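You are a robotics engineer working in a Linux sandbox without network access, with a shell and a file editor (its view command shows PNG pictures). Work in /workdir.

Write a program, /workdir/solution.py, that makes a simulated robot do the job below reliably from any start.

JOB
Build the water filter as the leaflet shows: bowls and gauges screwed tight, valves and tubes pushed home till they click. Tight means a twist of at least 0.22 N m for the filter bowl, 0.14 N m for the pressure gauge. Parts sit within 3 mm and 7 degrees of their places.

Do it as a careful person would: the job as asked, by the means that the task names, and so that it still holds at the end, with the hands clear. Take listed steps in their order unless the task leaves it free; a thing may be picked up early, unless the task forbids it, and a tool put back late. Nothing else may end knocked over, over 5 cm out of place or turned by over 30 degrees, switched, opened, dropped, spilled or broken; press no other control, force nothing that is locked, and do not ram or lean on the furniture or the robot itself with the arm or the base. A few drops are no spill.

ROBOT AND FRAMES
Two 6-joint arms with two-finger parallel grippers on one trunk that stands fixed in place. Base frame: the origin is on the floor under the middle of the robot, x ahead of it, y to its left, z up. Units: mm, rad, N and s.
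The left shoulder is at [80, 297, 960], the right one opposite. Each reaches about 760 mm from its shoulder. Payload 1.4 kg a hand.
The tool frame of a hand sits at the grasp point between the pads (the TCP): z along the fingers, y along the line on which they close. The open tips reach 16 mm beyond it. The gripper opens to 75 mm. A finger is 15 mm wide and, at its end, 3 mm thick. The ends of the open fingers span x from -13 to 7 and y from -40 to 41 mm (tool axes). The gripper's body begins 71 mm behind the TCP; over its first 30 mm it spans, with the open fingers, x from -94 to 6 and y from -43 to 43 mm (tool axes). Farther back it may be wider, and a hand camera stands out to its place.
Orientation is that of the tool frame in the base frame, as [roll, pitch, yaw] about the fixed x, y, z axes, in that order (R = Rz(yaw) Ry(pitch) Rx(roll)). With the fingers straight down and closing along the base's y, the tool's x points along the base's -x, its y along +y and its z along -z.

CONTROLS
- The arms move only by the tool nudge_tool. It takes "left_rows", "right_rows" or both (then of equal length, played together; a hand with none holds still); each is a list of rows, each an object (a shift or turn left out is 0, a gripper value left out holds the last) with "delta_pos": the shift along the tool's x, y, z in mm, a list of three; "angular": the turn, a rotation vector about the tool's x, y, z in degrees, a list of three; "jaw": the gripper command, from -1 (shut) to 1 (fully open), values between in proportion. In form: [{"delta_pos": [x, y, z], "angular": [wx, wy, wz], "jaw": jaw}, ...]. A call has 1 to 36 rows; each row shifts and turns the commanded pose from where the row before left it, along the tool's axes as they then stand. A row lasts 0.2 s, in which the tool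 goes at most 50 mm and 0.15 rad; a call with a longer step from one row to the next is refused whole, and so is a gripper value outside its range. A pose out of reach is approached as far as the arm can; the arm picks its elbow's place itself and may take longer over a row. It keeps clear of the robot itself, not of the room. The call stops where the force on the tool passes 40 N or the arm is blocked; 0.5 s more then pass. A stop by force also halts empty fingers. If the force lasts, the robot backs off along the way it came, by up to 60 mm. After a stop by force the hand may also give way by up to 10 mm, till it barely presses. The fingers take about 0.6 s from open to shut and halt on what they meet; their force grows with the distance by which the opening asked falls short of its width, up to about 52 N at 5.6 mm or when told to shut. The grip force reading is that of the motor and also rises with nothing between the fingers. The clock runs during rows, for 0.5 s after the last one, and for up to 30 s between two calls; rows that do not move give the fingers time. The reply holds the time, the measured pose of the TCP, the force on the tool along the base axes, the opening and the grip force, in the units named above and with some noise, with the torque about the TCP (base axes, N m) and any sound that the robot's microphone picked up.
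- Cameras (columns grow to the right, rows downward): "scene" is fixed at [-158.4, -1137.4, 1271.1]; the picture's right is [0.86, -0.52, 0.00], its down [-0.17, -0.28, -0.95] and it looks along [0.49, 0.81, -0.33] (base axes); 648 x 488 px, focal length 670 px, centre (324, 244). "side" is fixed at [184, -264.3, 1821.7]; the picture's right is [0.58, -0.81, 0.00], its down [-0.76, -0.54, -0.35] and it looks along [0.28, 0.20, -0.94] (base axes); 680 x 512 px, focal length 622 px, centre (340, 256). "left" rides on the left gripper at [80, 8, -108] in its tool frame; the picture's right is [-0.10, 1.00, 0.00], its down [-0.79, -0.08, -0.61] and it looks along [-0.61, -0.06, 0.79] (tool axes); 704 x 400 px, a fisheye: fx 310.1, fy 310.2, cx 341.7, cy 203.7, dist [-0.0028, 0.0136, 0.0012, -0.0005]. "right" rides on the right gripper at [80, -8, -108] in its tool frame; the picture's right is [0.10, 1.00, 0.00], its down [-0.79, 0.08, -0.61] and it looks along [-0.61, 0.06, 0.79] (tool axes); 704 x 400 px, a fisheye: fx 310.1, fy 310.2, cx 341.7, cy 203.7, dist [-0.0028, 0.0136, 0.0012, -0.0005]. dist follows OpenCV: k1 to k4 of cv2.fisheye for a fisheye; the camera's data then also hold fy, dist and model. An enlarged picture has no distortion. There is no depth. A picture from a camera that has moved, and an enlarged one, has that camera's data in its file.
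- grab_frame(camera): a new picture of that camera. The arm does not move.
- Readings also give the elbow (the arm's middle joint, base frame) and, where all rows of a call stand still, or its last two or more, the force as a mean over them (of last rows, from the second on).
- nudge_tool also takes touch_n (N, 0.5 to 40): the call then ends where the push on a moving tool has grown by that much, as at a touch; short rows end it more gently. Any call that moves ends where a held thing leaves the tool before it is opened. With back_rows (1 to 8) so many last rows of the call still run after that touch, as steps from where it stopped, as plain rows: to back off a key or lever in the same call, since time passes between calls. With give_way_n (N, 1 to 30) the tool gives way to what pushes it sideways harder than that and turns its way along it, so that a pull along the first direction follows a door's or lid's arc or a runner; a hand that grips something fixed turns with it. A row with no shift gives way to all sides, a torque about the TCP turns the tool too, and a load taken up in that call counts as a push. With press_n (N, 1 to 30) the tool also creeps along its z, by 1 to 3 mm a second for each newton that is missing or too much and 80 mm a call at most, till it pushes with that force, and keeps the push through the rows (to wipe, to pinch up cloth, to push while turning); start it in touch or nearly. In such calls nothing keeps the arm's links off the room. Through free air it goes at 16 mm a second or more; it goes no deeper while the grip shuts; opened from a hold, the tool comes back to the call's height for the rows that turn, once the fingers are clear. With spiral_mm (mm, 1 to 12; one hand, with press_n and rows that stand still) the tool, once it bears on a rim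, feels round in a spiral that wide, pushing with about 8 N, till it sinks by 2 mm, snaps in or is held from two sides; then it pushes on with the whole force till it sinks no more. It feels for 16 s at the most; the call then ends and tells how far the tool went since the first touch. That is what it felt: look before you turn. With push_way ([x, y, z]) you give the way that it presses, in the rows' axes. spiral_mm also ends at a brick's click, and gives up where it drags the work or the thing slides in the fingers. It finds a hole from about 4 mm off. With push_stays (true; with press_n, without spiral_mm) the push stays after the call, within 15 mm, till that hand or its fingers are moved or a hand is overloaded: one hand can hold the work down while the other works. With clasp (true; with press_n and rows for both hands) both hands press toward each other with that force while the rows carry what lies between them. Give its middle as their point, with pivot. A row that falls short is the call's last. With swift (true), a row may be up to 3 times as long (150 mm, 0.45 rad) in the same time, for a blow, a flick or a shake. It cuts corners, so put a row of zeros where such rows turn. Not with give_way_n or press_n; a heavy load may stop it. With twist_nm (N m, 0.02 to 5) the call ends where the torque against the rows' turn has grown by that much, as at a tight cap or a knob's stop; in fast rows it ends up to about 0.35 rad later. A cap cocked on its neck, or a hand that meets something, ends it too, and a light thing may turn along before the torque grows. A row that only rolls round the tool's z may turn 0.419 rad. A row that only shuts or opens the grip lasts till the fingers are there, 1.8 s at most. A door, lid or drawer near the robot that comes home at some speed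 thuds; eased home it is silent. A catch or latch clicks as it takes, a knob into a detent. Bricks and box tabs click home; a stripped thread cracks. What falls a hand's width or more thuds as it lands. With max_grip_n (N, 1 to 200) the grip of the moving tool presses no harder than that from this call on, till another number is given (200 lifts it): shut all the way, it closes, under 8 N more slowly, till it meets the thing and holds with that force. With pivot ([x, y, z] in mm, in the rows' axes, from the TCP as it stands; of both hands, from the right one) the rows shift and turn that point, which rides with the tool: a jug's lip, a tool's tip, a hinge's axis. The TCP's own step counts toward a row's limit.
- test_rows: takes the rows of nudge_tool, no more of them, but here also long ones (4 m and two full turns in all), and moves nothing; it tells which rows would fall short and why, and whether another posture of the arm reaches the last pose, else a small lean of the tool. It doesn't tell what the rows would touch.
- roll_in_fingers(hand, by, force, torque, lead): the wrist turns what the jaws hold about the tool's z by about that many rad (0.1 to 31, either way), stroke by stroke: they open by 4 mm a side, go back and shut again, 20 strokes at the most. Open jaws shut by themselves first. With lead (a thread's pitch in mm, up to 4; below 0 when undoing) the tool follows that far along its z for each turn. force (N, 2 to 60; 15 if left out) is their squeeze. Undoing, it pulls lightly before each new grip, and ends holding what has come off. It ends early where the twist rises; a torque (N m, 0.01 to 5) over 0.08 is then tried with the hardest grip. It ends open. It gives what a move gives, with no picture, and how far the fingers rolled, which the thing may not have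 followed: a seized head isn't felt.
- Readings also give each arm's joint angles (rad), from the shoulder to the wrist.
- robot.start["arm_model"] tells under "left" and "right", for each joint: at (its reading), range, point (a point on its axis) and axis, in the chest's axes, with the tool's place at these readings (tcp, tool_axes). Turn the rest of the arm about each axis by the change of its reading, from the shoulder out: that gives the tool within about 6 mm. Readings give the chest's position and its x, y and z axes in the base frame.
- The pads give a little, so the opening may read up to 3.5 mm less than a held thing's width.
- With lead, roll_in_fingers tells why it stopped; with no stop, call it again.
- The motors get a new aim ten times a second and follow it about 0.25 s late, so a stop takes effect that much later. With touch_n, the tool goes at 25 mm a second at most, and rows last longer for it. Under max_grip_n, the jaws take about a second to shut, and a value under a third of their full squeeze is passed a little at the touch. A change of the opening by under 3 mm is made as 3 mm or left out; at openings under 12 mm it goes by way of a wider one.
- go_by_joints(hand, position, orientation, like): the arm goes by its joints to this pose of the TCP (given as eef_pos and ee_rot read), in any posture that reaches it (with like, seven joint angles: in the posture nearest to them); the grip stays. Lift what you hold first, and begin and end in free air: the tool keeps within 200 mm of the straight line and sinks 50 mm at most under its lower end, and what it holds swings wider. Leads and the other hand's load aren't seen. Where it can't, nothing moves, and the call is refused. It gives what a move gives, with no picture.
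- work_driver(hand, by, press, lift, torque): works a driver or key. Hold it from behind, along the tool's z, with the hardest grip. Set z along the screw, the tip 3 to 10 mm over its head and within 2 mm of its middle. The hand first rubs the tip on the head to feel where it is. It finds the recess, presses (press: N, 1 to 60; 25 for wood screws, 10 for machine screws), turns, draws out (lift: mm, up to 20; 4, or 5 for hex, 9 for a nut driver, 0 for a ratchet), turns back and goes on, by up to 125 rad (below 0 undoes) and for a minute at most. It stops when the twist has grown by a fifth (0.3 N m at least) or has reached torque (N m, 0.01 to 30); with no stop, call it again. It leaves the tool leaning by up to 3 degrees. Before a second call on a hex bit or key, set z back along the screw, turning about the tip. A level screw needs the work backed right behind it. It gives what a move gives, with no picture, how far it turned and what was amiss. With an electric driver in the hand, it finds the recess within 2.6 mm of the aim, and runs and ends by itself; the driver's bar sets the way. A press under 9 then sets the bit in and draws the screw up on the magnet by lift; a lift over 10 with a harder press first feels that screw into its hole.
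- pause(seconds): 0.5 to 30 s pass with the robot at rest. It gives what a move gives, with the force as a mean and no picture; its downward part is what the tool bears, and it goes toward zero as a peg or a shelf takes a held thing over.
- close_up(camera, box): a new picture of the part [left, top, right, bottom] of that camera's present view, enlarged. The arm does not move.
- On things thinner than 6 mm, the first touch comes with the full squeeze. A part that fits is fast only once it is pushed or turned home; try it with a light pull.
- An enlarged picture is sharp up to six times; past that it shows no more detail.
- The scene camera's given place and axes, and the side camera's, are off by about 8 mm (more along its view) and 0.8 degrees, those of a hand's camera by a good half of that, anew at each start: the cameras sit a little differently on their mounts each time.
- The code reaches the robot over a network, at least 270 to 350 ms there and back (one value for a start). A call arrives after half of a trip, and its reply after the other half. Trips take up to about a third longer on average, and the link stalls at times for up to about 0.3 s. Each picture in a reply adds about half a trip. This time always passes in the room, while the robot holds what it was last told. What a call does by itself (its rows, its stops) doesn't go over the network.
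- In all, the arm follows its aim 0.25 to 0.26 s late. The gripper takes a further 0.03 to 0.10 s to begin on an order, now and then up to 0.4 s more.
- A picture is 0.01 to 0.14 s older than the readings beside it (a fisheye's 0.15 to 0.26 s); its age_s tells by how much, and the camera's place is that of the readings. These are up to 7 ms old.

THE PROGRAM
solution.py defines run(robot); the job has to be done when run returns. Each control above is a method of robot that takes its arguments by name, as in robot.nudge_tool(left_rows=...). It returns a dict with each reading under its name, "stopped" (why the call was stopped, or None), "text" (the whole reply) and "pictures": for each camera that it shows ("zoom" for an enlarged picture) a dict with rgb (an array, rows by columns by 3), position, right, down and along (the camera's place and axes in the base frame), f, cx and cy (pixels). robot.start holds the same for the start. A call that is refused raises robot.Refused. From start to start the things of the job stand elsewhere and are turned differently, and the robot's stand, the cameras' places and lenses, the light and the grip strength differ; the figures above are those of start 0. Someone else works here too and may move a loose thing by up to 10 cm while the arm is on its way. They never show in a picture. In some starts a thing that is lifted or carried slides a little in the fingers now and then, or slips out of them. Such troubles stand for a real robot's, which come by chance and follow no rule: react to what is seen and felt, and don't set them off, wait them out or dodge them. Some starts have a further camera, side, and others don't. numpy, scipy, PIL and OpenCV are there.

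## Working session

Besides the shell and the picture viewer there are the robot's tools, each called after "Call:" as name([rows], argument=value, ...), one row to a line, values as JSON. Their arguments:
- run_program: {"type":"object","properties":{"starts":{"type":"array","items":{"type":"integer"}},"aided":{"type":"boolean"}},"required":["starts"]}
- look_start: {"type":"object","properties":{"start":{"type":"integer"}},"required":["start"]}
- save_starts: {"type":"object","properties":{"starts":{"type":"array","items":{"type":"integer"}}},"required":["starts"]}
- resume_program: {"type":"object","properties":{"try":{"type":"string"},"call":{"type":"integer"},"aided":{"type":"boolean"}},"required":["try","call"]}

Start 0 reads:
time: 0.0
left_eef_pos: [306.9, 250.9, 982.8]
left_ee_rot: [3.136, 0.005, 3.131]
left_contact_force: [-0.3, 0.0, 0.6]
left_torque: [0.03, -0.02, 0.04]
left_finger_gap: 74.9
left_grasp_force: 0.1
left_joint angles: [0.173, 0.082, 0.0, 1.728, 1.326, 1.576, 0.161]
left_elbow: [101.0, 293.0, 1223.1]
right_eef_pos: [284.9, -419.8, 983.0]
right_ee_rot: [-3.138, -0.012, 3.131]
right_contact_force: [-0.5, 0.8, 0.5]
right_torque: [-0.01, 0.01, 0.01]
right_finger_gap: 74.9
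right_grasp_force: 0.1
right_joint angles: [-0.417, 0.094, 0.0, 1.717, 1.339, 1.578, -0.407]
right_elbow: [101.0, -318.0, 1223.0]
chest position: [-0.1, -0.0, 959.9]
chest axes: [[1.0, 0.0, 0.0], [0.0, 1.0, 0.0], [0.0, 0.0, 1.0]]
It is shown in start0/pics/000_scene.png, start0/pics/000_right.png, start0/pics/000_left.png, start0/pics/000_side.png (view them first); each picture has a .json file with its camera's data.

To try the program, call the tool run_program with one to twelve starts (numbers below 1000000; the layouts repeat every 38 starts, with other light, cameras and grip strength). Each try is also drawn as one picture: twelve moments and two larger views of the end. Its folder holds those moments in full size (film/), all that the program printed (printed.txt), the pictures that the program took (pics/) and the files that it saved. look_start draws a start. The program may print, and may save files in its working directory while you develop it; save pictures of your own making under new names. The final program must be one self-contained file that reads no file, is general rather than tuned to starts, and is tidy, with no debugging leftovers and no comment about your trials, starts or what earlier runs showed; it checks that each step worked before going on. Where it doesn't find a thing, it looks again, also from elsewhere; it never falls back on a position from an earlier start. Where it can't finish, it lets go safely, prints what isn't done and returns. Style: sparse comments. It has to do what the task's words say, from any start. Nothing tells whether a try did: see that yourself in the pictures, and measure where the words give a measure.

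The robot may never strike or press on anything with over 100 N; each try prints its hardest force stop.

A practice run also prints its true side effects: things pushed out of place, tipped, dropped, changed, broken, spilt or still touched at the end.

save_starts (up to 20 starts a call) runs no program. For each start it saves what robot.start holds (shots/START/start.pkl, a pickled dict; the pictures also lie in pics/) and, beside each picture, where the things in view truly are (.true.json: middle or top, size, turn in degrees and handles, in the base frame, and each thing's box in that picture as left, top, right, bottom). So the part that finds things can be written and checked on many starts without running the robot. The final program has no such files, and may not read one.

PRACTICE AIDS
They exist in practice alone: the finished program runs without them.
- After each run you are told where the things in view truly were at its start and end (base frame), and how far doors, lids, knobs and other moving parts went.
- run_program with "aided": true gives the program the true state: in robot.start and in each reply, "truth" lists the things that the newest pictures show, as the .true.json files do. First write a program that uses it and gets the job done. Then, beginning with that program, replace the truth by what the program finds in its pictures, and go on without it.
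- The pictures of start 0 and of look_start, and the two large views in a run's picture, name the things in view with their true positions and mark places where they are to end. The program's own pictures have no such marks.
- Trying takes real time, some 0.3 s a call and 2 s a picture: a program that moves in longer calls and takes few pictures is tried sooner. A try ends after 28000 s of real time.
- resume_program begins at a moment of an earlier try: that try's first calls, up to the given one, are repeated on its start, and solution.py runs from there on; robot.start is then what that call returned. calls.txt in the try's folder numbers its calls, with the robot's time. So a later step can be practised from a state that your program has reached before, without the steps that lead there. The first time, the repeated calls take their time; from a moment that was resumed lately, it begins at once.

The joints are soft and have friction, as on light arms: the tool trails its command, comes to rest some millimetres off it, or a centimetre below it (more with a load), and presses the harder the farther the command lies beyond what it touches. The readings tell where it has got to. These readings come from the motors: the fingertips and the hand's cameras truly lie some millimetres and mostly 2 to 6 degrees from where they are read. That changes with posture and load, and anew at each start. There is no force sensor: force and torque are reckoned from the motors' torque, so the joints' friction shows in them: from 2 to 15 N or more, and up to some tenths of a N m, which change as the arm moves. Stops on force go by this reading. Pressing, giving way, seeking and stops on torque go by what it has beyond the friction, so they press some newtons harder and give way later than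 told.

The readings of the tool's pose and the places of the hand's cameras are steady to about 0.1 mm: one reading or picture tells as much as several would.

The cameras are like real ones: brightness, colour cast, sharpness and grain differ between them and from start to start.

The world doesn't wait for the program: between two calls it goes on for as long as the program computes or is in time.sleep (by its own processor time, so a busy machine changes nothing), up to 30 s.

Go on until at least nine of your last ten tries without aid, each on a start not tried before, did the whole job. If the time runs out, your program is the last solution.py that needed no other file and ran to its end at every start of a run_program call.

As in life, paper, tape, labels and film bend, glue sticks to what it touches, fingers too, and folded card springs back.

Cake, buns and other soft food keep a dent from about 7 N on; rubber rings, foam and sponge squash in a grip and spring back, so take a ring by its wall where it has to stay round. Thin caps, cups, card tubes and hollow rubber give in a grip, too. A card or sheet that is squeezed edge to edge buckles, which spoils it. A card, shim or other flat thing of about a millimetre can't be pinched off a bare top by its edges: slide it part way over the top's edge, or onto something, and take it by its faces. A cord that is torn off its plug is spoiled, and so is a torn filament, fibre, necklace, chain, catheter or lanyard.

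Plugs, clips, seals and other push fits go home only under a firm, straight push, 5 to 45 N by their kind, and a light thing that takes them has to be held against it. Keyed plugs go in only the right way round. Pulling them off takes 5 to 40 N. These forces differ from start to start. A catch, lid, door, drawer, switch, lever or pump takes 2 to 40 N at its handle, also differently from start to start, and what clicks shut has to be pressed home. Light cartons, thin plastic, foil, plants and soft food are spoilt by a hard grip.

```bash
cd /workdir; ls -laR . | head -50; for f in start0/pics/*.json; do echo $f; cat $f; echo; done; nproc; free -g; python3 -c "import cv2, numpy, scipy, sys; print(cv2.__version__, numpy.__version__, scipy.__version__, sys.version)"; pip list 2>/dev/null
```

```text
.:
total 16
drwxr-xr-x  4 agent agent 4096 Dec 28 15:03 .
drwxr-xr-x 22 root  root  4096 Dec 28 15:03 ..
drwxr-xr-x  2 agent agent 4096 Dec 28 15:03 pics
drwxr-xr-x  3 agent agent 4096 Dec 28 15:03 start0

./pics:
total 8
drwxr-xr-x 2 agent agent 4096 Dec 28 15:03 .
drwxr-xr-x 4 agent agent 4096 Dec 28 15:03 ..

./start0:
total 12
drwxr-xr-x 3 agent agent 4096 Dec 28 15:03 .
drwxr-xr-x 4 agent agent 4096 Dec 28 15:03 ..
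drwxr-xr-x 2 agent agent 4096 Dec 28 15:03 pics

./start0/pics:
total 1668
drwxr-xr-x 2 agent agent   4096 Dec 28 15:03 .
drwxr-xr-x 3 agent agent   4096 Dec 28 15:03 ..
-rw-r--r-- 1 agent agent    274 Jan  1  1970 000_left.json
-rw-r--r-- 1 agent agent 381391 Jan  1  1970 000_left.png
-rw-r--r-- 1 agent agent    273 Jan  1  1970 000_right.json
-rw-r--r-- 1 agent agent 345005 Jan  1  1970 000_right.png
-rw-r--r-- 1 agent agent    199 Jan  1  1970 000_scene.json
-rw-r--r-- 1 agent agent 448128 Jan  1  1970 000_scene.png
-rw-r--r-- 1 agent agent    196 Jan  1  1970 000_side.json
-rw-r--r-- 1 agent agent 498847 Jan  1  1970 000_side.png
start0/pics/000_left.json
{"position": [228.0, 259.9, 1090.1], "right": [0.1083, 0.9941, 0.0038], "down": [0.7832, -0.0877, 0.6155], "along": [0.6122, -0.0637, -0.7881], "f": 310.1, "cx": 341.7, "cy": 203.7, "fy": 310.2, "dist": [-0.0028, 0.0136, 0.0012, -0.0005], "model": "fisheye", "age_s": 0.188}
start0/pics/000_right.json
{"position": [205.7, -427.2, 1090.2], "right": [-0.087, 0.9962, -0.0026], "down": [0.7955, 0.071, 0.6018], "along": [0.5997, 0.0502, -0.7987], "f": 310.1, "cx": 341.7, "cy": 203.7, "fy": 310.2, "dist": [-0.0028, 0.0136, 0.0012, -0.0005], "model": "fisheye", "age_s": 0.203}
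start0/pics/000_scene.json
{"position": [-158.4, -1137.4, 1271.1], "right": [0.8569, -0.5155, 0.0], "down": [-0.1677, -0.2788, -0.9456], "along": [0.4875, 0.8103, -0.3254], "f": 670.4, "cx": 324.0, "cy": 244.0, "age_s": 0.105}
start0/pics/000_side.json
{"position": [184.0, -264.3, 1821.7], "right": [0.5799, -0.8147, 0.0], "down": [-0.7641, -0.5439, -0.347], "along": [0.2827, 0.2012, -0.9379], "f": 621.6, "cx": 340.0, "cy": 256.0, "age_s": 0.076}
2
               total        used        free      shared  buff/cache   available
Mem:               3           0           3           0           0           3
Swap:              0           0           0
4.12.0 2.3.5 1.16.1 3.13.15 (main, Aug  5 2026, 12:25:43) [GCC 15.3.0]
```

View /workdir/start0/pics/000_scene.png

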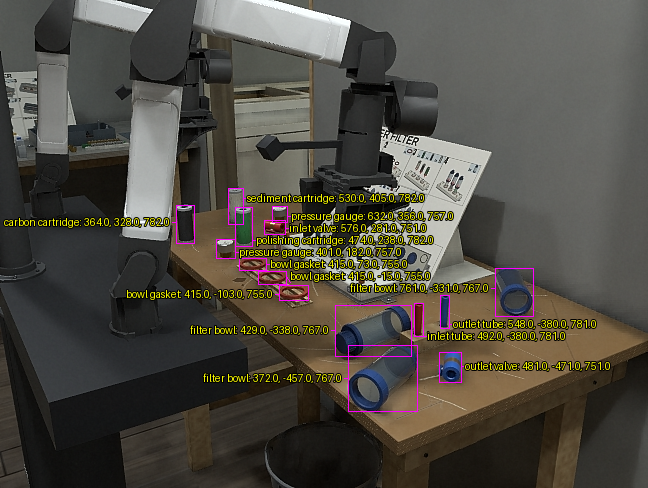

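View /workdir/start0/pics/000_right.png

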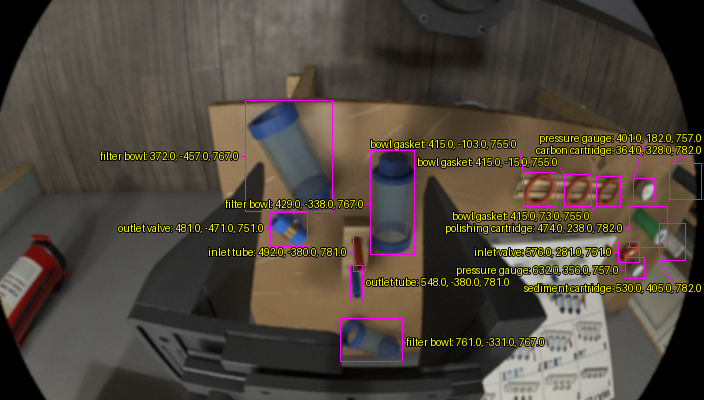

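View /workdir/start0/pics/000_left.png

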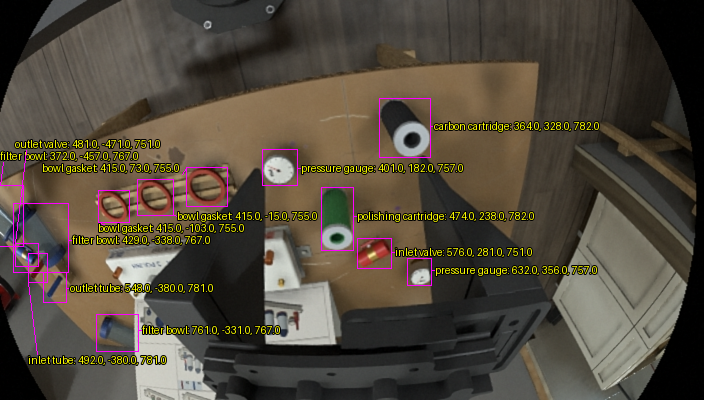

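View /workdir/start0/pics/000_side.png

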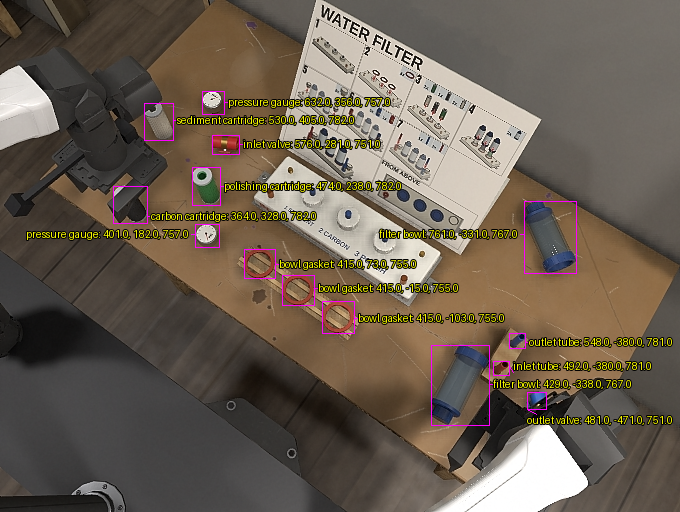

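Call:
save_starts(starts=[0,1,2,3,4,5,6,7,8,9,10,11])

```text
shots/0: start.pkl, pics/000_scene.true.json, pics/000_right.true.json, pics/000_left.true.json, pics/000_side.true.json
shots/1: start.pkl, pics/000_scene.true.json, pics/000_right.true.json, pics/000_left.true.json, pics/000_side.true.json
shots/2: start.pkl, pics/000_scene.true.json, pics/000_right.true.json, pics/000_left.true.json, pics/000_side.true.json
shots/3: start.pkl, pics/000_scene.true.json, pics/000_right.true.json, pics/000_left.true.json, pics/000_side.true.json
shots/4: start.pkl, pics/000_scene.true.json, pics/000_right.true.json, pics/000_left.true.json, pics/000_side.true.json
shots/5: start.pkl, pics/000_scene.true.json, pics/000_right.true.json, pics/000_left.true.json, pics/000_side.true.json
shots/6: start.pkl, pics/000_scene.true.json, pics/000_right.true.json, pics/000_left.true.json, pics/000_side.true.json
shots/7: start.pkl, pics/000_scene.true.json, pics/000_right.true.json, pics/000_left.true.json, pics/000_side.true.json
shots/8: start.pkl, pics/000_scene.true.json, pics/000_right.true.json, pics/000_left.true.json, pics/000_side.true.json
shots/9: start.pkl, pics/000_scene.true.json, pics/000_right.true.json, pics/000_left.true.json, pics/000_side.true.json
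shots/10: start.pkl, pics/000_scene.true.json, pics/000_right.true.json, pics/000_left.true.json, pics/000_side.true.json
shots/11: start.pkl, pics/000_scene.true.json, pics/000_right.true.json, pics/000_left.true.json, pics/000_side.true.json
```

```bash
cd /workdir; cat > solution.py <<'EOF'
def run(robot):
    s = robot.start
    print(s.keys())
    print(s['text'])
    print(s['arm_model'])
    print(s.get('truth'))
    print([m for m in dir(robot)])
    r = robot.close_up(camera='side', box=[270,0,550,260])
    print(r.keys(), r['text'])
    robot.close_up(camera='side', box=[300,10,420,110])
    robot.close_up(camera='side', box=[400,60,530,170])
    robot.close_up(camera='side', box=[285,60,405,160])
    robot.close_up(camera='side', box=[370,120,490,240])
    robot.close_up(camera='side', box=[280,110,400,210])
    robot.close_up(camera='side', box=[240,150,460,320])
    robot.close_up(camera='scene', box=[370,120,510,300])
EOF
```

```text
(no output)
```

Call:
run_program(starts=[0], aided=true)

```text
start 0: the program ran to its end; ended at 4 s after 8 calls; force stops 0; side effects: none; picture: runs/002_start0/film.png
truly, at the start (base frame, mm): bowl gasket middle [415.0, 73.0, 755.0], turned -90.0 degrees; sediment cartridge middle [530.0, 405.0, 782.0], turned 81.0 degrees; bowl gasket middle [415.0, -15.0, 755.0], turned -90.0 degrees; carbon cartridge middle [364.0, 328.0, 782.0], turned 160.0 degrees; bowl gasket middle [415.0, -103.0, 755.0], turned -90.0 degrees; polishing cartridge middle [474.0, 238.0, 782.0], turned -152.0 degrees; filter bowl middle [761.0, -331.0, 767.0], turned 51.0 degrees; filter bowl middle [372.0, -457.0, 767.0], turned 25.0 degrees; filter bowl middle [429.0, -338.0, 767.0], turned -175.0 degrees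; pressure gauge middle [401.0, 182.0, 757.0], turned 7.0 degrees; inlet valve middle [576.0, 281.0, 751.0], turned -152.0 degrees; inlet tube middle [492.0, -380.0, 781.0], turned -90.0 degrees; pressure gauge middle [632.0, 356.0, 757.0], turned 103.0 degrees; outlet valve middle [481.0, -471.0, 751.0], turned 135.0 degrees; outlet tube middle [548.0, -380.0, 781.0], turned -90.0 degrees
truly, at the end (base frame, mm): bowl gasket middle [415.0, 73.0, 755.0], turned -90.0 degrees; sediment cartridge middle [530.0, 405.0, 782.0], turned 81.0 degrees; bowl gasket middle [415.0, -15.0, 755.0], turned -90.0 degrees; carbon cartridge middle [364.0, 328.0, 782.0], turned 160.0 degrees; bowl gasket middle [415.0, -103.0, 755.0], turned -90.0 degrees; polishing cartridge middle [474.0, 238.0, 782.0], turned -152.0 degrees; filter bowl middle [761.0, -331.0, 767.0], turned 51.0 degrees; filter bowl middle [372.0, -457.0, 767.0], turned 25.0 degrees; filter bowl middle [429.0, -338.0, 767.0], turned -175.0 degrees; pressure gauge middle [401.0, 182.0, 757.0], turned 7.0 degrees; inlet valve middle [576.0, 281.0, 751.0], turned -152.0 degrees; inlet tube middle [492.0, -380.0, 781.0], turned -90.0 degrees; pressure gauge middle [632.0, 356.0, 757.0], turned 103.0 degrees; outlet valve middle [481.0, -471.0, 751.0], turned 135.0 degrees; outlet tube middle [548.0, -380.0, 781.0], turned -90.0 degrees
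 'foot_top_z': [740.0, 825.0]}, {'name': 'bowl gasket', 'centre': [415.0, -15.0, 755.0], 'size': [56.0, 56.0, 6.0], 'yaw': -90.0, 'tilt': 0, 'foot_top_z': [752.0, 758.0]}, {'name': 'carbon cartridge', 'centre': [364.0, 328.0, 782.0], 'size': [35.0, 35.0, 85.0], 'yaw': 160.0, 'tilt': 0, 'foot_top_z': [740.0, 825.0]}, {'name': 'bowl gasket', 'centre': [415.0, -103.0, 755.0], 'size': [56.0, 56.0, 6.0], 'yaw': -90.0, 'tilt': 0, 'foot_top_z': [752.0, 758.0]}, {'name': 'polishing cartridge', 'centre': [474.0, 238.0, 782.0], 'size': [35.0, 35.0, 85.0], 'yaw': -152.0, 'tilt': 0, 'foot_top_z': [740.0, 825.0]}, {'name': 'filter bowl', 'centre': [761.0, -331.0, 767.0], 'size': [56.0, 56.0, 127.0], 'yaw': 51.0, 'tilt': 91, 'foot_top_z': [738.0, 796.0]}, {'name': 'filter bowl', 'centre': [372.0, -457.0, 767.0], 'size': [56.0, 56.0, 127.0], 'yaw': 25.0, 'tilt': 91, 'foot_top_z': [738.0, 796.0]}, {'name': 'filter bowl', 'centre': [429.0, -338.0, 767.0], 'size': [56.0, 56.0, 127.0], 'yaw': -175.0, 'tilt': 91, 'foot_top_z': [738.0, 796.0]}, {'name': 'pressure gauge', 'centre': [401.0, 182.0, 757.0], 'size': [40.0, 40.0, 34.0], 'yaw': 7.0, 'tilt': 0, 'foot_top_z': [740.0, 774.0]}, {'name': 'inlet valve', 'centre': [576.0, 281.0, 751.0], 'size': [26.0, 34.0, 48.0], 'yaw': -152.0, 'tilt': 90, 'foot_top_z': [732.0, 771.0]}, {'name': 'inlet tube', 'centre': [492.0, -380.0, 781.0], 'size': [13.0, 13.0, 75.0], 'yaw': -90.0, 'tilt': 0, 'foot_top_z': [744.0, 819.0]}, {'name': 'pressure gauge', 'centre': [632.0, 356.0, 757.0], 'size': [40.0, 40.0, 34.0], 'yaw': 103.0, 'tilt': 0, 'foot_top_z': [740.0, 774.0]}, {'name': 'outlet valve', 'centre': [481.0, -471.0, 751.0], 'size': [26.0, 34.0, 48.0], 'yaw': 135.0, 'tilt': 90, 'foot_top_z': [732.0, 771.0]}, {'name': 'outlet tube', 'centre': [548.0, -380.0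, 781.0], 'size': [13.0, 13.0, 75.0], 'yaw': -90.0, 'tilt': 0, 'foot_top_z': [744.0, 819.0]}]
['Refused', '__class__', '__delattr__', '__dict__', '__dir__', '__doc__', '__eq__', '__firstlineno__', '__format__', '__ge__', '__getattr__', '__getattribute__', '__getstate__', '__gt__', '__hash__', '__init__', '__init_subclass__', '__le__', '__lt__', '__module__', '__ne__', '__new__', '__reduce__', '__reduce_ex__', '__repr__', '__setattr__', '__sizeof__', '__static_attributes__', '__str__', '__subclasshook__', '__weakref__', '_answer', '_n', 'start']
dict_keys(['stopped', 'text', '1.97 times; it has an f, cx and cy of its own', 'truth', 'pictures']) 1.97 times; it has an f, cx and cy of its own
```

```bash
cd /workdir; ls -R runs | head -50; cat runs/002_start0/printed.txt | cut -c1-3500; cat runs/002_start0/calls.txt; cat shots/0/pics/000_side.true.json; ls shots/*/pics | head -30
```

```text
runs:
002_start0

runs/002_start0:
calls.txt
film
film.png
pics
printed.txt
solution.py

runs/002_start0/film:
00_0s.png
01_0s.png
02_0s.png
03_0s.png
04_0s.png
05_0s.png
06_4s.png
07_4s.png
08_4s.png
09_4s.png
10_4s.png
11_4s.png

runs/002_start0/pics:
000_left.json
000_left.png
000_right.json
000_right.png
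000_scene.json
000_scene.png
000_side.json
000_side.png
001_zoom.json
001_zoom.png
002_zoom.json
002_zoom.png
003_zoom.json
003_zoom.png
004_zoom.json
004_zoom.png
005_zoom.json
005_zoom.png
006_zoom.json
006_zoom.png
007_zoom.json
007_zoom.png
008_zoom.json
008_zoom.png
dict_keys(['stopped', 'text', 'time', 'left_eef_pos', 'left_ee_rot', 'left_contact_force', 'left_torque', 'left_finger_gap', 'left_grasp_force', 'left_joint angles', 'left_elbow', 'right_eef_pos', 'right_ee_rot', 'right_contact_force', 'right_torque', 'right_finger_gap', 'right_grasp_force', 'right_joint angles', 'right_elbow', 'chest position', 'chest axes', 'truth', 'pictures', 'arm_model'])
time: 0.0
left_eef_pos: [306.9, 250.9, 982.8]
left_ee_rot: [3.136, 0.005, 3.131]
left_contact_force: [-0.3, 0.0, 0.6]
left_torque: [0.03, -0.02, 0.04]
left_finger_gap: 74.9
left_grasp_force: 0.1
left_joint angles: [0.173, 0.082, 0.0, 1.728, 1.326, 1.576, 0.161]
left_elbow: [101.0, 293.0, 1223.1]
right_eef_pos: [284.9, -419.8, 983.0]
right_ee_rot: [-3.138, -0.012, 3.131]
right_contact_force: [-0.5, 0.8, 0.5]
right_torque: [-0.01, 0.01, 0.01]
right_finger_gap: 74.9
right_grasp_force: 0.1
right_joint angles: [-0.417, 0.094, 0.0, 1.717, 1.339, 1.578, -0.407]
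right_elbow: [101.0, -318.0, 1223.0]
chest position: [-0.1, -0.0, 959.9]
chest axes: [[1.0, 0.0, 0.0], [0.0, 1.0, 0.0], [0.0, 0.0, 1.0]]
{'left': {'at': [0.17191, 0.08203, 0.0, 1.72788, 1.32697, 1.57603, 0.16127], 'range': [[-2.58309, 3.01942], [-1.53589, 2.05949], [0.0, 0.0], [0.03491, 3.05433], [-1.53589, 1.53589], [0.03491, 3.10669], [-2.05949, 2.05949]], 'point': [[60.0, 300.0, -40.9], [79.7, 296.6, 0.0], [79.7, 296.6, 0.0], [101.0, 292.8, 263.1], [349.6, 249.7, 263.4], [388.8, 242.9, 189.6], [350.1, 249.8, 154.1]], 'axis': [[0.0, 0.0, -1.0], [0.1711, 0.9852, 0.0], [0.0, 0.0, 0.0], [0.1711, 0.9852, 0.0], [0.1711, 0.9852, 0.0], [0.9852, -0.1711, 0.0048], [-0.0056, -0.0043, 1.0]], 'slides': [False, False, False, False, False, False, False], 'tcp': [306.8, 250.8, 22.8], 'tool_axes': [[-0.9999, 0.0107, -0.0055], [0.0107, 0.9999, 0.0044], [0.0056, 0.0043, -1.0]]}, 'right': {'at': [-0.41678, 0.0939, 0.0, 1.71775, 1.33937, 1.57813, -0.40631], 'range': [[-2.58309, 3.01942], [-1.53589, 2.05949], [0.0, 0.0], [0.03491, 3.05433], [-1.53589, 1.53589], [0.03491, 3.10669], [-2.05949, 2.05949]], 'point': [[60.0, -300.0, -40.9], [78.3, -308.1, 0.0], [78.3, -308.1, 0.0], [101.0, -318.1, 262.8], [331.6, -420.2, 262.6], [367.1, -435.9, 188.3], [330.5, -420.0, 153.3]], 'axis': [[0.0, 0.0, 1.0], [0.4048, 0.9144, 0.0], [0.0, 0.0, 0.0], [0.4048, 0.9144, 0.0], [0.4048, 0.9144, 0.0], [-0.9144, 0.4048, 0.0096], [-0.0118, -0.0029, -0.9999]], 'slides': [False, False, False, False, False, False, False], 'tcp': [285.0, -420.0, 22.9], 'tool_axes': [[-0.9999, 0.0105, 0.0118], [0.0104, 0.9999, -0.003], [-0.0118, -0.0029, -0.9999]]}}
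[{'name': 'bowl gasket', 'centre': [415.0, 73.0, 755.0], 'size': [56.0, 56.0, 6.0], 'yaw': -90.0, 'tilt': 0, 'foot_top_z': [752.0, 758.0]}, {'name': 'sediment cartridge', 'centre': [530.0, 405.0, 782.0], 'size': [35.0, 35.0, 85.0], 'yaw': 81.0, 'tilt': 0, 'foot_top_z': [740.0, 825.0]}, {'name': 'bowl gasket', 'centre': [415.0, -15.0, 755.0], 'size': [56.0, 56.0, 6.0], 'yaw': -90.0, 'tilt': 0, 'foot_top_z': [752.0, 758.0]}, {'name': 'carbon cartridge', 'centre': [364.0, 328.0, 782.0], 'size': [35.0, 35.0, 85.0], 'yaw': 160.0, 'tilt': 0, 'foot_top_z': [740.0, 825.0]}, {'name': 'bowl gasket', 'centre': [415.0, -103.0, 755.0], 'size': [56.0, 56.0, 6.0], 'yaw': -90.0, 'tilt': 0, 'foot_top_z': [752.0, 758.0]}, {'name': 'polishing cartridge', 'centre': [474.0, 238.0, 782.0], 'size': [35.0, 35.0, 85.0], 'yaw': -152.0, 'tilt': 0, 'foot_top_z': [740.0, 825.0]}, {'name': 'filter bowl', 'centre': [761.0, -331.0, 767.0], 'size': [56.0, 56.0, 127.0], 'yaw': 51.0, 'tilt': 91, 'foot_top_z': [738.0, 796.0]}, {'name': 'filter bowl', 'centre': [372.0, -457.0, 767.0], 'size': [56.0, 56.0, 127.0], 'yaw': 25.0, 'tilt': 91, 'foot_top_z': [738.0, 796.0]}, {'name': 'filter bowl', 'centre': [429.0, -338.0, 767.0], 'size': [56.0, 56.0, 127.0], 'yaw': -175.0, 'tilt': 91, 'foot_top_z': [738.0, 796.0]}, {'name': 'pressure gauge', 'centre': [401.0, 182.0, 757.0], 'size': [40.0, 40.0, 34.0], 'yaw': 7.0, 'tilt': 0, 'foot_top_z': [740.0, 774.0]}, {'name': 'inlet valve', 'centre': [576.0, 281.0, 751.0], 'size': [26.0, 34.0, 48.0], 'yaw': -152.0, 'tilt': 90, 'foot_top_z': [732.0, 771.0]}, {'name': 'inlet tube', 'centre': [492.0, -380.0, 781.0], 'size': [13.0, 13.0, 75.0], 'yaw': -90.0, 'tilt': 0, 'foot_top_z': [744.0, 819.0]}, {'name': 'pressure gauge', 'centre': [632.0, 356.0, 757.0], 'size': [40.0, 40.0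, 34.0], 'yaw': 103.0, 'tilt': 0, 'foot_top_z': [740.0, 774.0]}, {'name': 'outlet valve', 'centre': [481.0, -471.0, 751.0], 'size': [26.0, 34.0, 48.0], 'yaw': 135.0, 'tilt': 90, 'foot_top_z': [732.0, 771.0]}, {'name': 'outlet tube', 'centre': [548.0, -380.0, 781.0], 'size': [13.0, 13.0, 75.0], 'yaw': -90.0, 'tilt': 0, 'foot_top_z': [744.0, 819.0]}]
['Refused', '__class__', '__delattr__', '__dict__', '__dir__', '__doc__', '__eq__', '__firstlineno__', '__format__', '__ge__', '__getattr__', '__getattribute__', '__getstate__', '__gt__', '__hash__', '__init__', '__init_subclass__', '__le__', '__lt__', '__module__', '__ne__', '__new__', '__reduce__', '__reduce_ex__', '__repr__', '__setattr__', '__sizeof__', '__static_attributes__', '__str__', '__subclasshook__', '__weakref__', '_answer', '_n', 'start']
dict_keys(['stopped', 'text', '1.97 times; it has an f, cx and cy of its own', 'truth', 'pictures']) 1.97 times; it has an f, cx and cy of its own
1 0.2 s close_up
2 0.8 s close_up
3 1.4 s close_up
4 1.9 s close_up
5 2.5 s close_up
6 3.0 s close_up
7 3.6 s close_up
8 4.1 s close_up
{"time_s": 0.0, "things": [{"name": "bowl gasket", "centre": [415.0, 73.0, 755.0], "size": [56.0, 56.0, 6.0], "yaw": -90.0, "tilt": 0, "foot_top_z": [752.0, 758.0], "box": [244, 249, 275, 278]}, {"name": "sediment cartridge", "centre": [530.0, 405.0, 782.0], "size": [35.0, 35.0, 85.0], "yaw": 81.0, "tilt": 0, "foot_top_z": [740.0, 825.0], "box": [144, 103, 173, 140]}, {"name": "bowl gasket", "centre": [415.0, -15.0, 755.0], "size": [56.0, 56.0, 6.0], "yaw": -90.0, "tilt": 0, "foot_top_z": [752.0, 758.0], "box": [282, 275, 314, 305]}, {"name": "carbon cartridge", "centre": [364.0, 328.0, 782.0], "size": [35.0, 35.0, 85.0], "yaw": 160.0, "tilt": 0, "foot_top_z": [740.0, 825.0], "box": [113, 186, 147, 223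]}, {"name": "bowl gasket", "centre": [415.0, -103.0, 755.0], "size": [56.0, 56.0, 6.0], "yaw": -90.0, "tilt": 0, "foot_top_z": [752.0, 758.0], "box": [322, 301, 354, 333]}, {"name": "polishing cartridge", "centre": [474.0, 238.0, 782.0], "size": [35.0, 35.0, 85.0], "yaw": -152.0, "tilt": 0, "foot_top_z": [740.0, 825.0], "box": [192, 167, 220, 205]}, {"name": "filter bowl", "centre": [761.0, -331.0, 767.0], "size": [56.0, 56.0, 127.0], "yaw": 51.0, "tilt": 91, "foot_top_z": [738.0, 796.0], "box": [524, 201, 576, 273]}, {"name": "filter bowl", "centre": [372.0, -457.0, 767.0], "size": [56.0, 56.0, 127.0], "yaw": 25.0, "tilt": 91, "foot_top_z": [738.0, 796.0]}, {"name": "filter bowl", "centre": [429.0, -338.0, 767.0], "size": [56.0, 56.0, 127.0], "yaw": -175.0, "tilt": 91, "foot_top_z": [738.0, 796.0], "box": [431, 345, 489, 425]}, {"name": "pressure gauge", "centre": [401.0, 182.0, 757.0], "size": [40.0, 40.0, 34.0], "yaw": 7.0, "tilt": 0, "foot_top_z": [740.0, 774.0], "box": [195, 224, 219, 247]}, {"name": "inlet valve", "centre": [576.0, 281.0, 751.0], "size": [26.0, 34.0, 48.0], "yaw": -152.0, "tilt": 90, "foot_top_z": [732.0, 771.0], "box": [212, 135, 239, 154]}, {"name": "inlet tube", "centre": [492.0, -380.0, 781.0], "size": [13.0, 13.0, 75.0], "yaw": -90.0, "tilt": 0, "foot_top_z": [744.0, 819.0], "box": [493, 361, 509, 375]}, {"name": "pressure gauge", "centre": [632.0, 356.0, 757.0], "size": [40.0, 40.0, 34.0], "yaw": 103.0, "tilt": 0, "foot_top_z": [740.0, 774.0], "box": [202, 91, 224, 114]}, {"name": "outlet valve", "centre": [481.0, -471.0, 751.0], "size": [26.0, 34.0, 48.0], "yaw": 135.0, "tilt": 90, "foot_top_z": [732.0, 771.0], "box": [527, 392, 546, 409]}, {"name": "outlet tube", "centre": [548.0, -380.0, 781.0], "size": [13.0, 13.0, 75.0], "yaw": -90.0, "tilt":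 0, "foot_top_z": [744.0, 819.0], "box": [509, 333, 525, 348]}]}shots/0/pics:
000_left.json
000_left.png
000_left.true.json
000_right.json
000_right.png
000_right.true.json
000_scene.json
000_scene.png
000_scene.true.json
000_side.json
000_side.png
000_side.true.json

shots/1/pics:
000_left.json
000_left.png
000_left.true.json
000_right.json
000_right.png
000_right.true.json
000_scene.json
000_scene.png
000_scene.true.json
000_side.json
000_side.png
000_side.true.json

shots/10/pics:
000_left.json
```

View /workdir/runs/002_start0/pics/001_zoom.png

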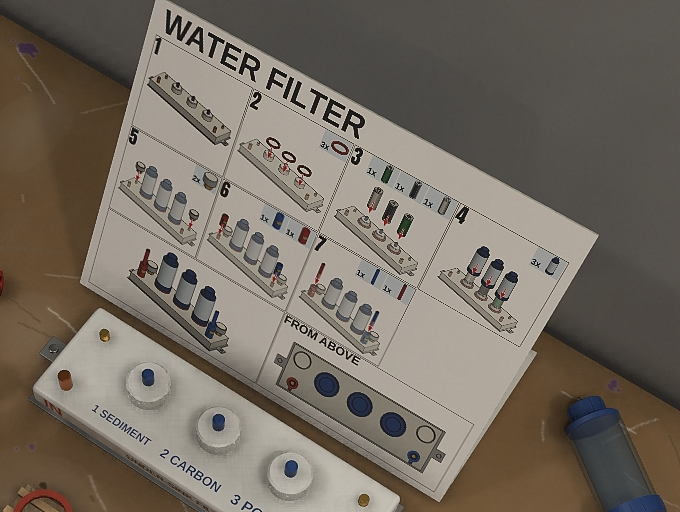

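View /workdir/runs/002_start0/pics/002_zoom.png

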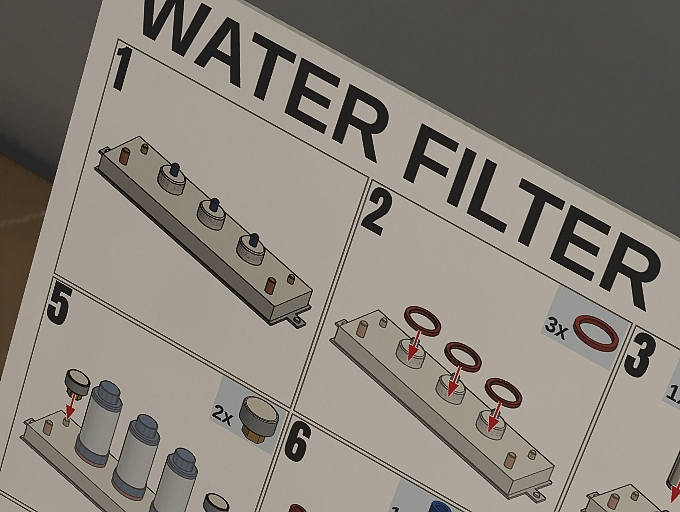

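View /workdir/runs/002_start0/pics/003_zoom.png

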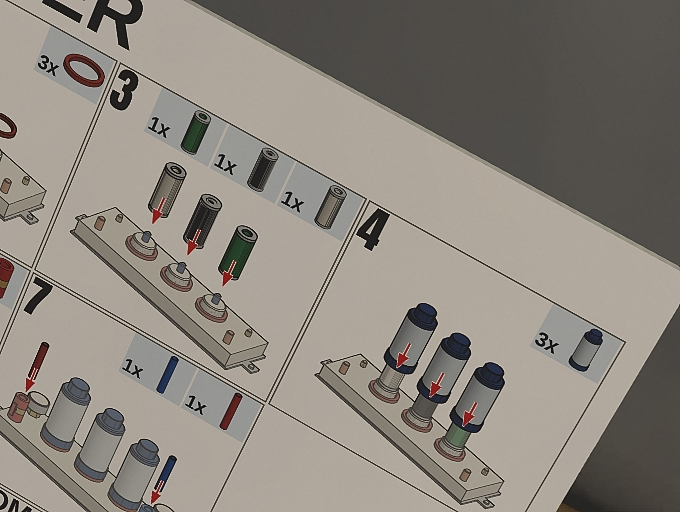

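View /workdir/runs/002_start0/pics/004_zoom.png

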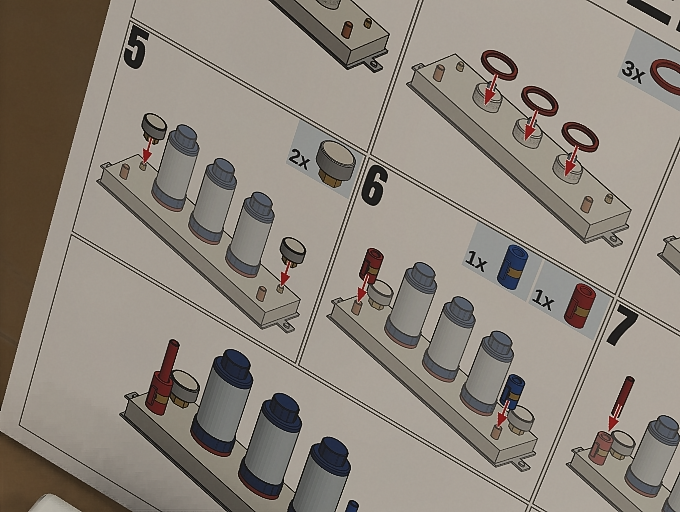

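View /workdir/runs/002_start0/pics/005_zoom.png

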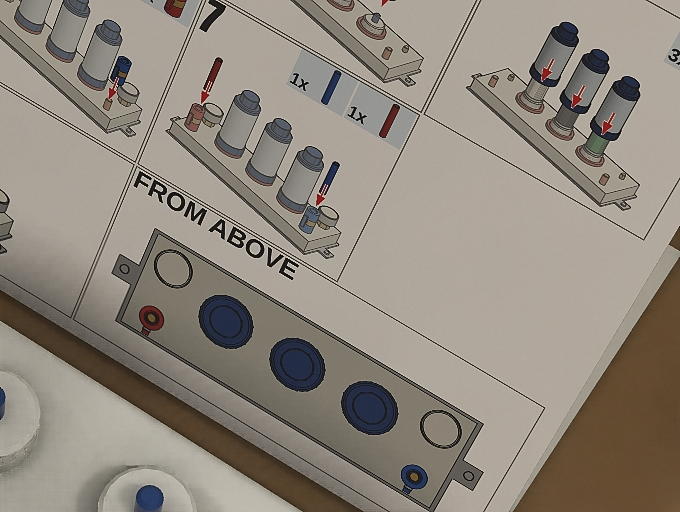

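View /workdir/runs/002_start0/pics/007_zoom.png

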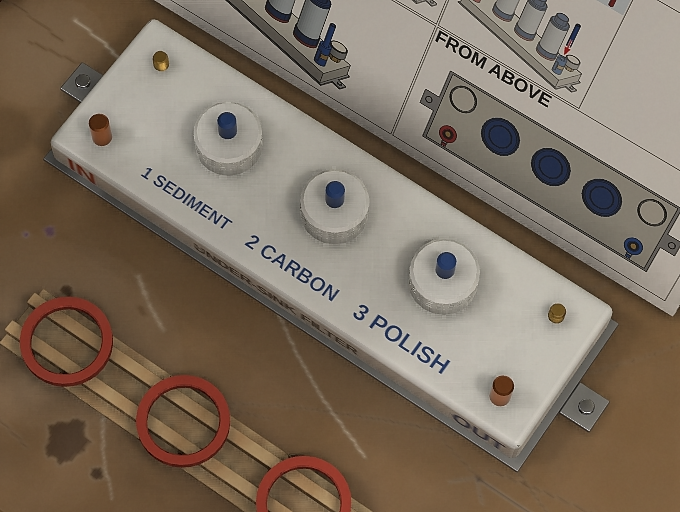

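```bash
cd /workdir; cat > mont.py <<'EOF'
import sys, cv2, numpy as np
def montage(files, cols, out, scale=1.0):
    ims=[cv2.imread(f) if isinstance(f,str) else f for f in files]
    ims=[i for i in ims if i is not None]
    ims=[cv2.resize(i,None,fx=scale,fy=scale,interpolation=cv2.INTER_AREA if scale<1 else cv2.INTER_CUBIC) for i in ims]
    h=max(i.shape[0] for i in ims); w=max(i.shape[1] for i in ims)
    rows=(len(ims)+cols-1)//cols
    M=np.zeros((rows*h,cols*w,3),np.uint8)
    for k,i in enumerate(ims):
        M[k//cols*h:k//cols*h+i.shape[0],k%cols*w:k%cols*w+i.shape[1]]=i
    cv2.imwrite(out,M)
if __name__=='__main__':
    montage(sys.argv[4:],int(sys.argv[2]),sys.argv[1],float(sys.argv[3]))
EOF
python3 mont.py /tmp/m1.png 3 0.85 shots/{1,2,3,4,5,6}/pics/000_side.png; python3 mont.py /tmp/m2.png 3 0.85 shots/{1,2,3,4,5,6}/pics/000_scene.png; ls shots/*/pics/000_side.png
```

```text
shots/0/pics/000_side.png
shots/1/pics/000_side.png
shots/10/pics/000_side.png
shots/11/pics/000_side.png
shots/2/pics/000_side.png
shots/3/pics/000_side.png
shots/4/pics/000_side.png
shots/5/pics/000_side.png
shots/6/pics/000_side.png
shots/7/pics/000_side.png
shots/8/pics/000_side.png
shots/9/pics/000_side.png
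```

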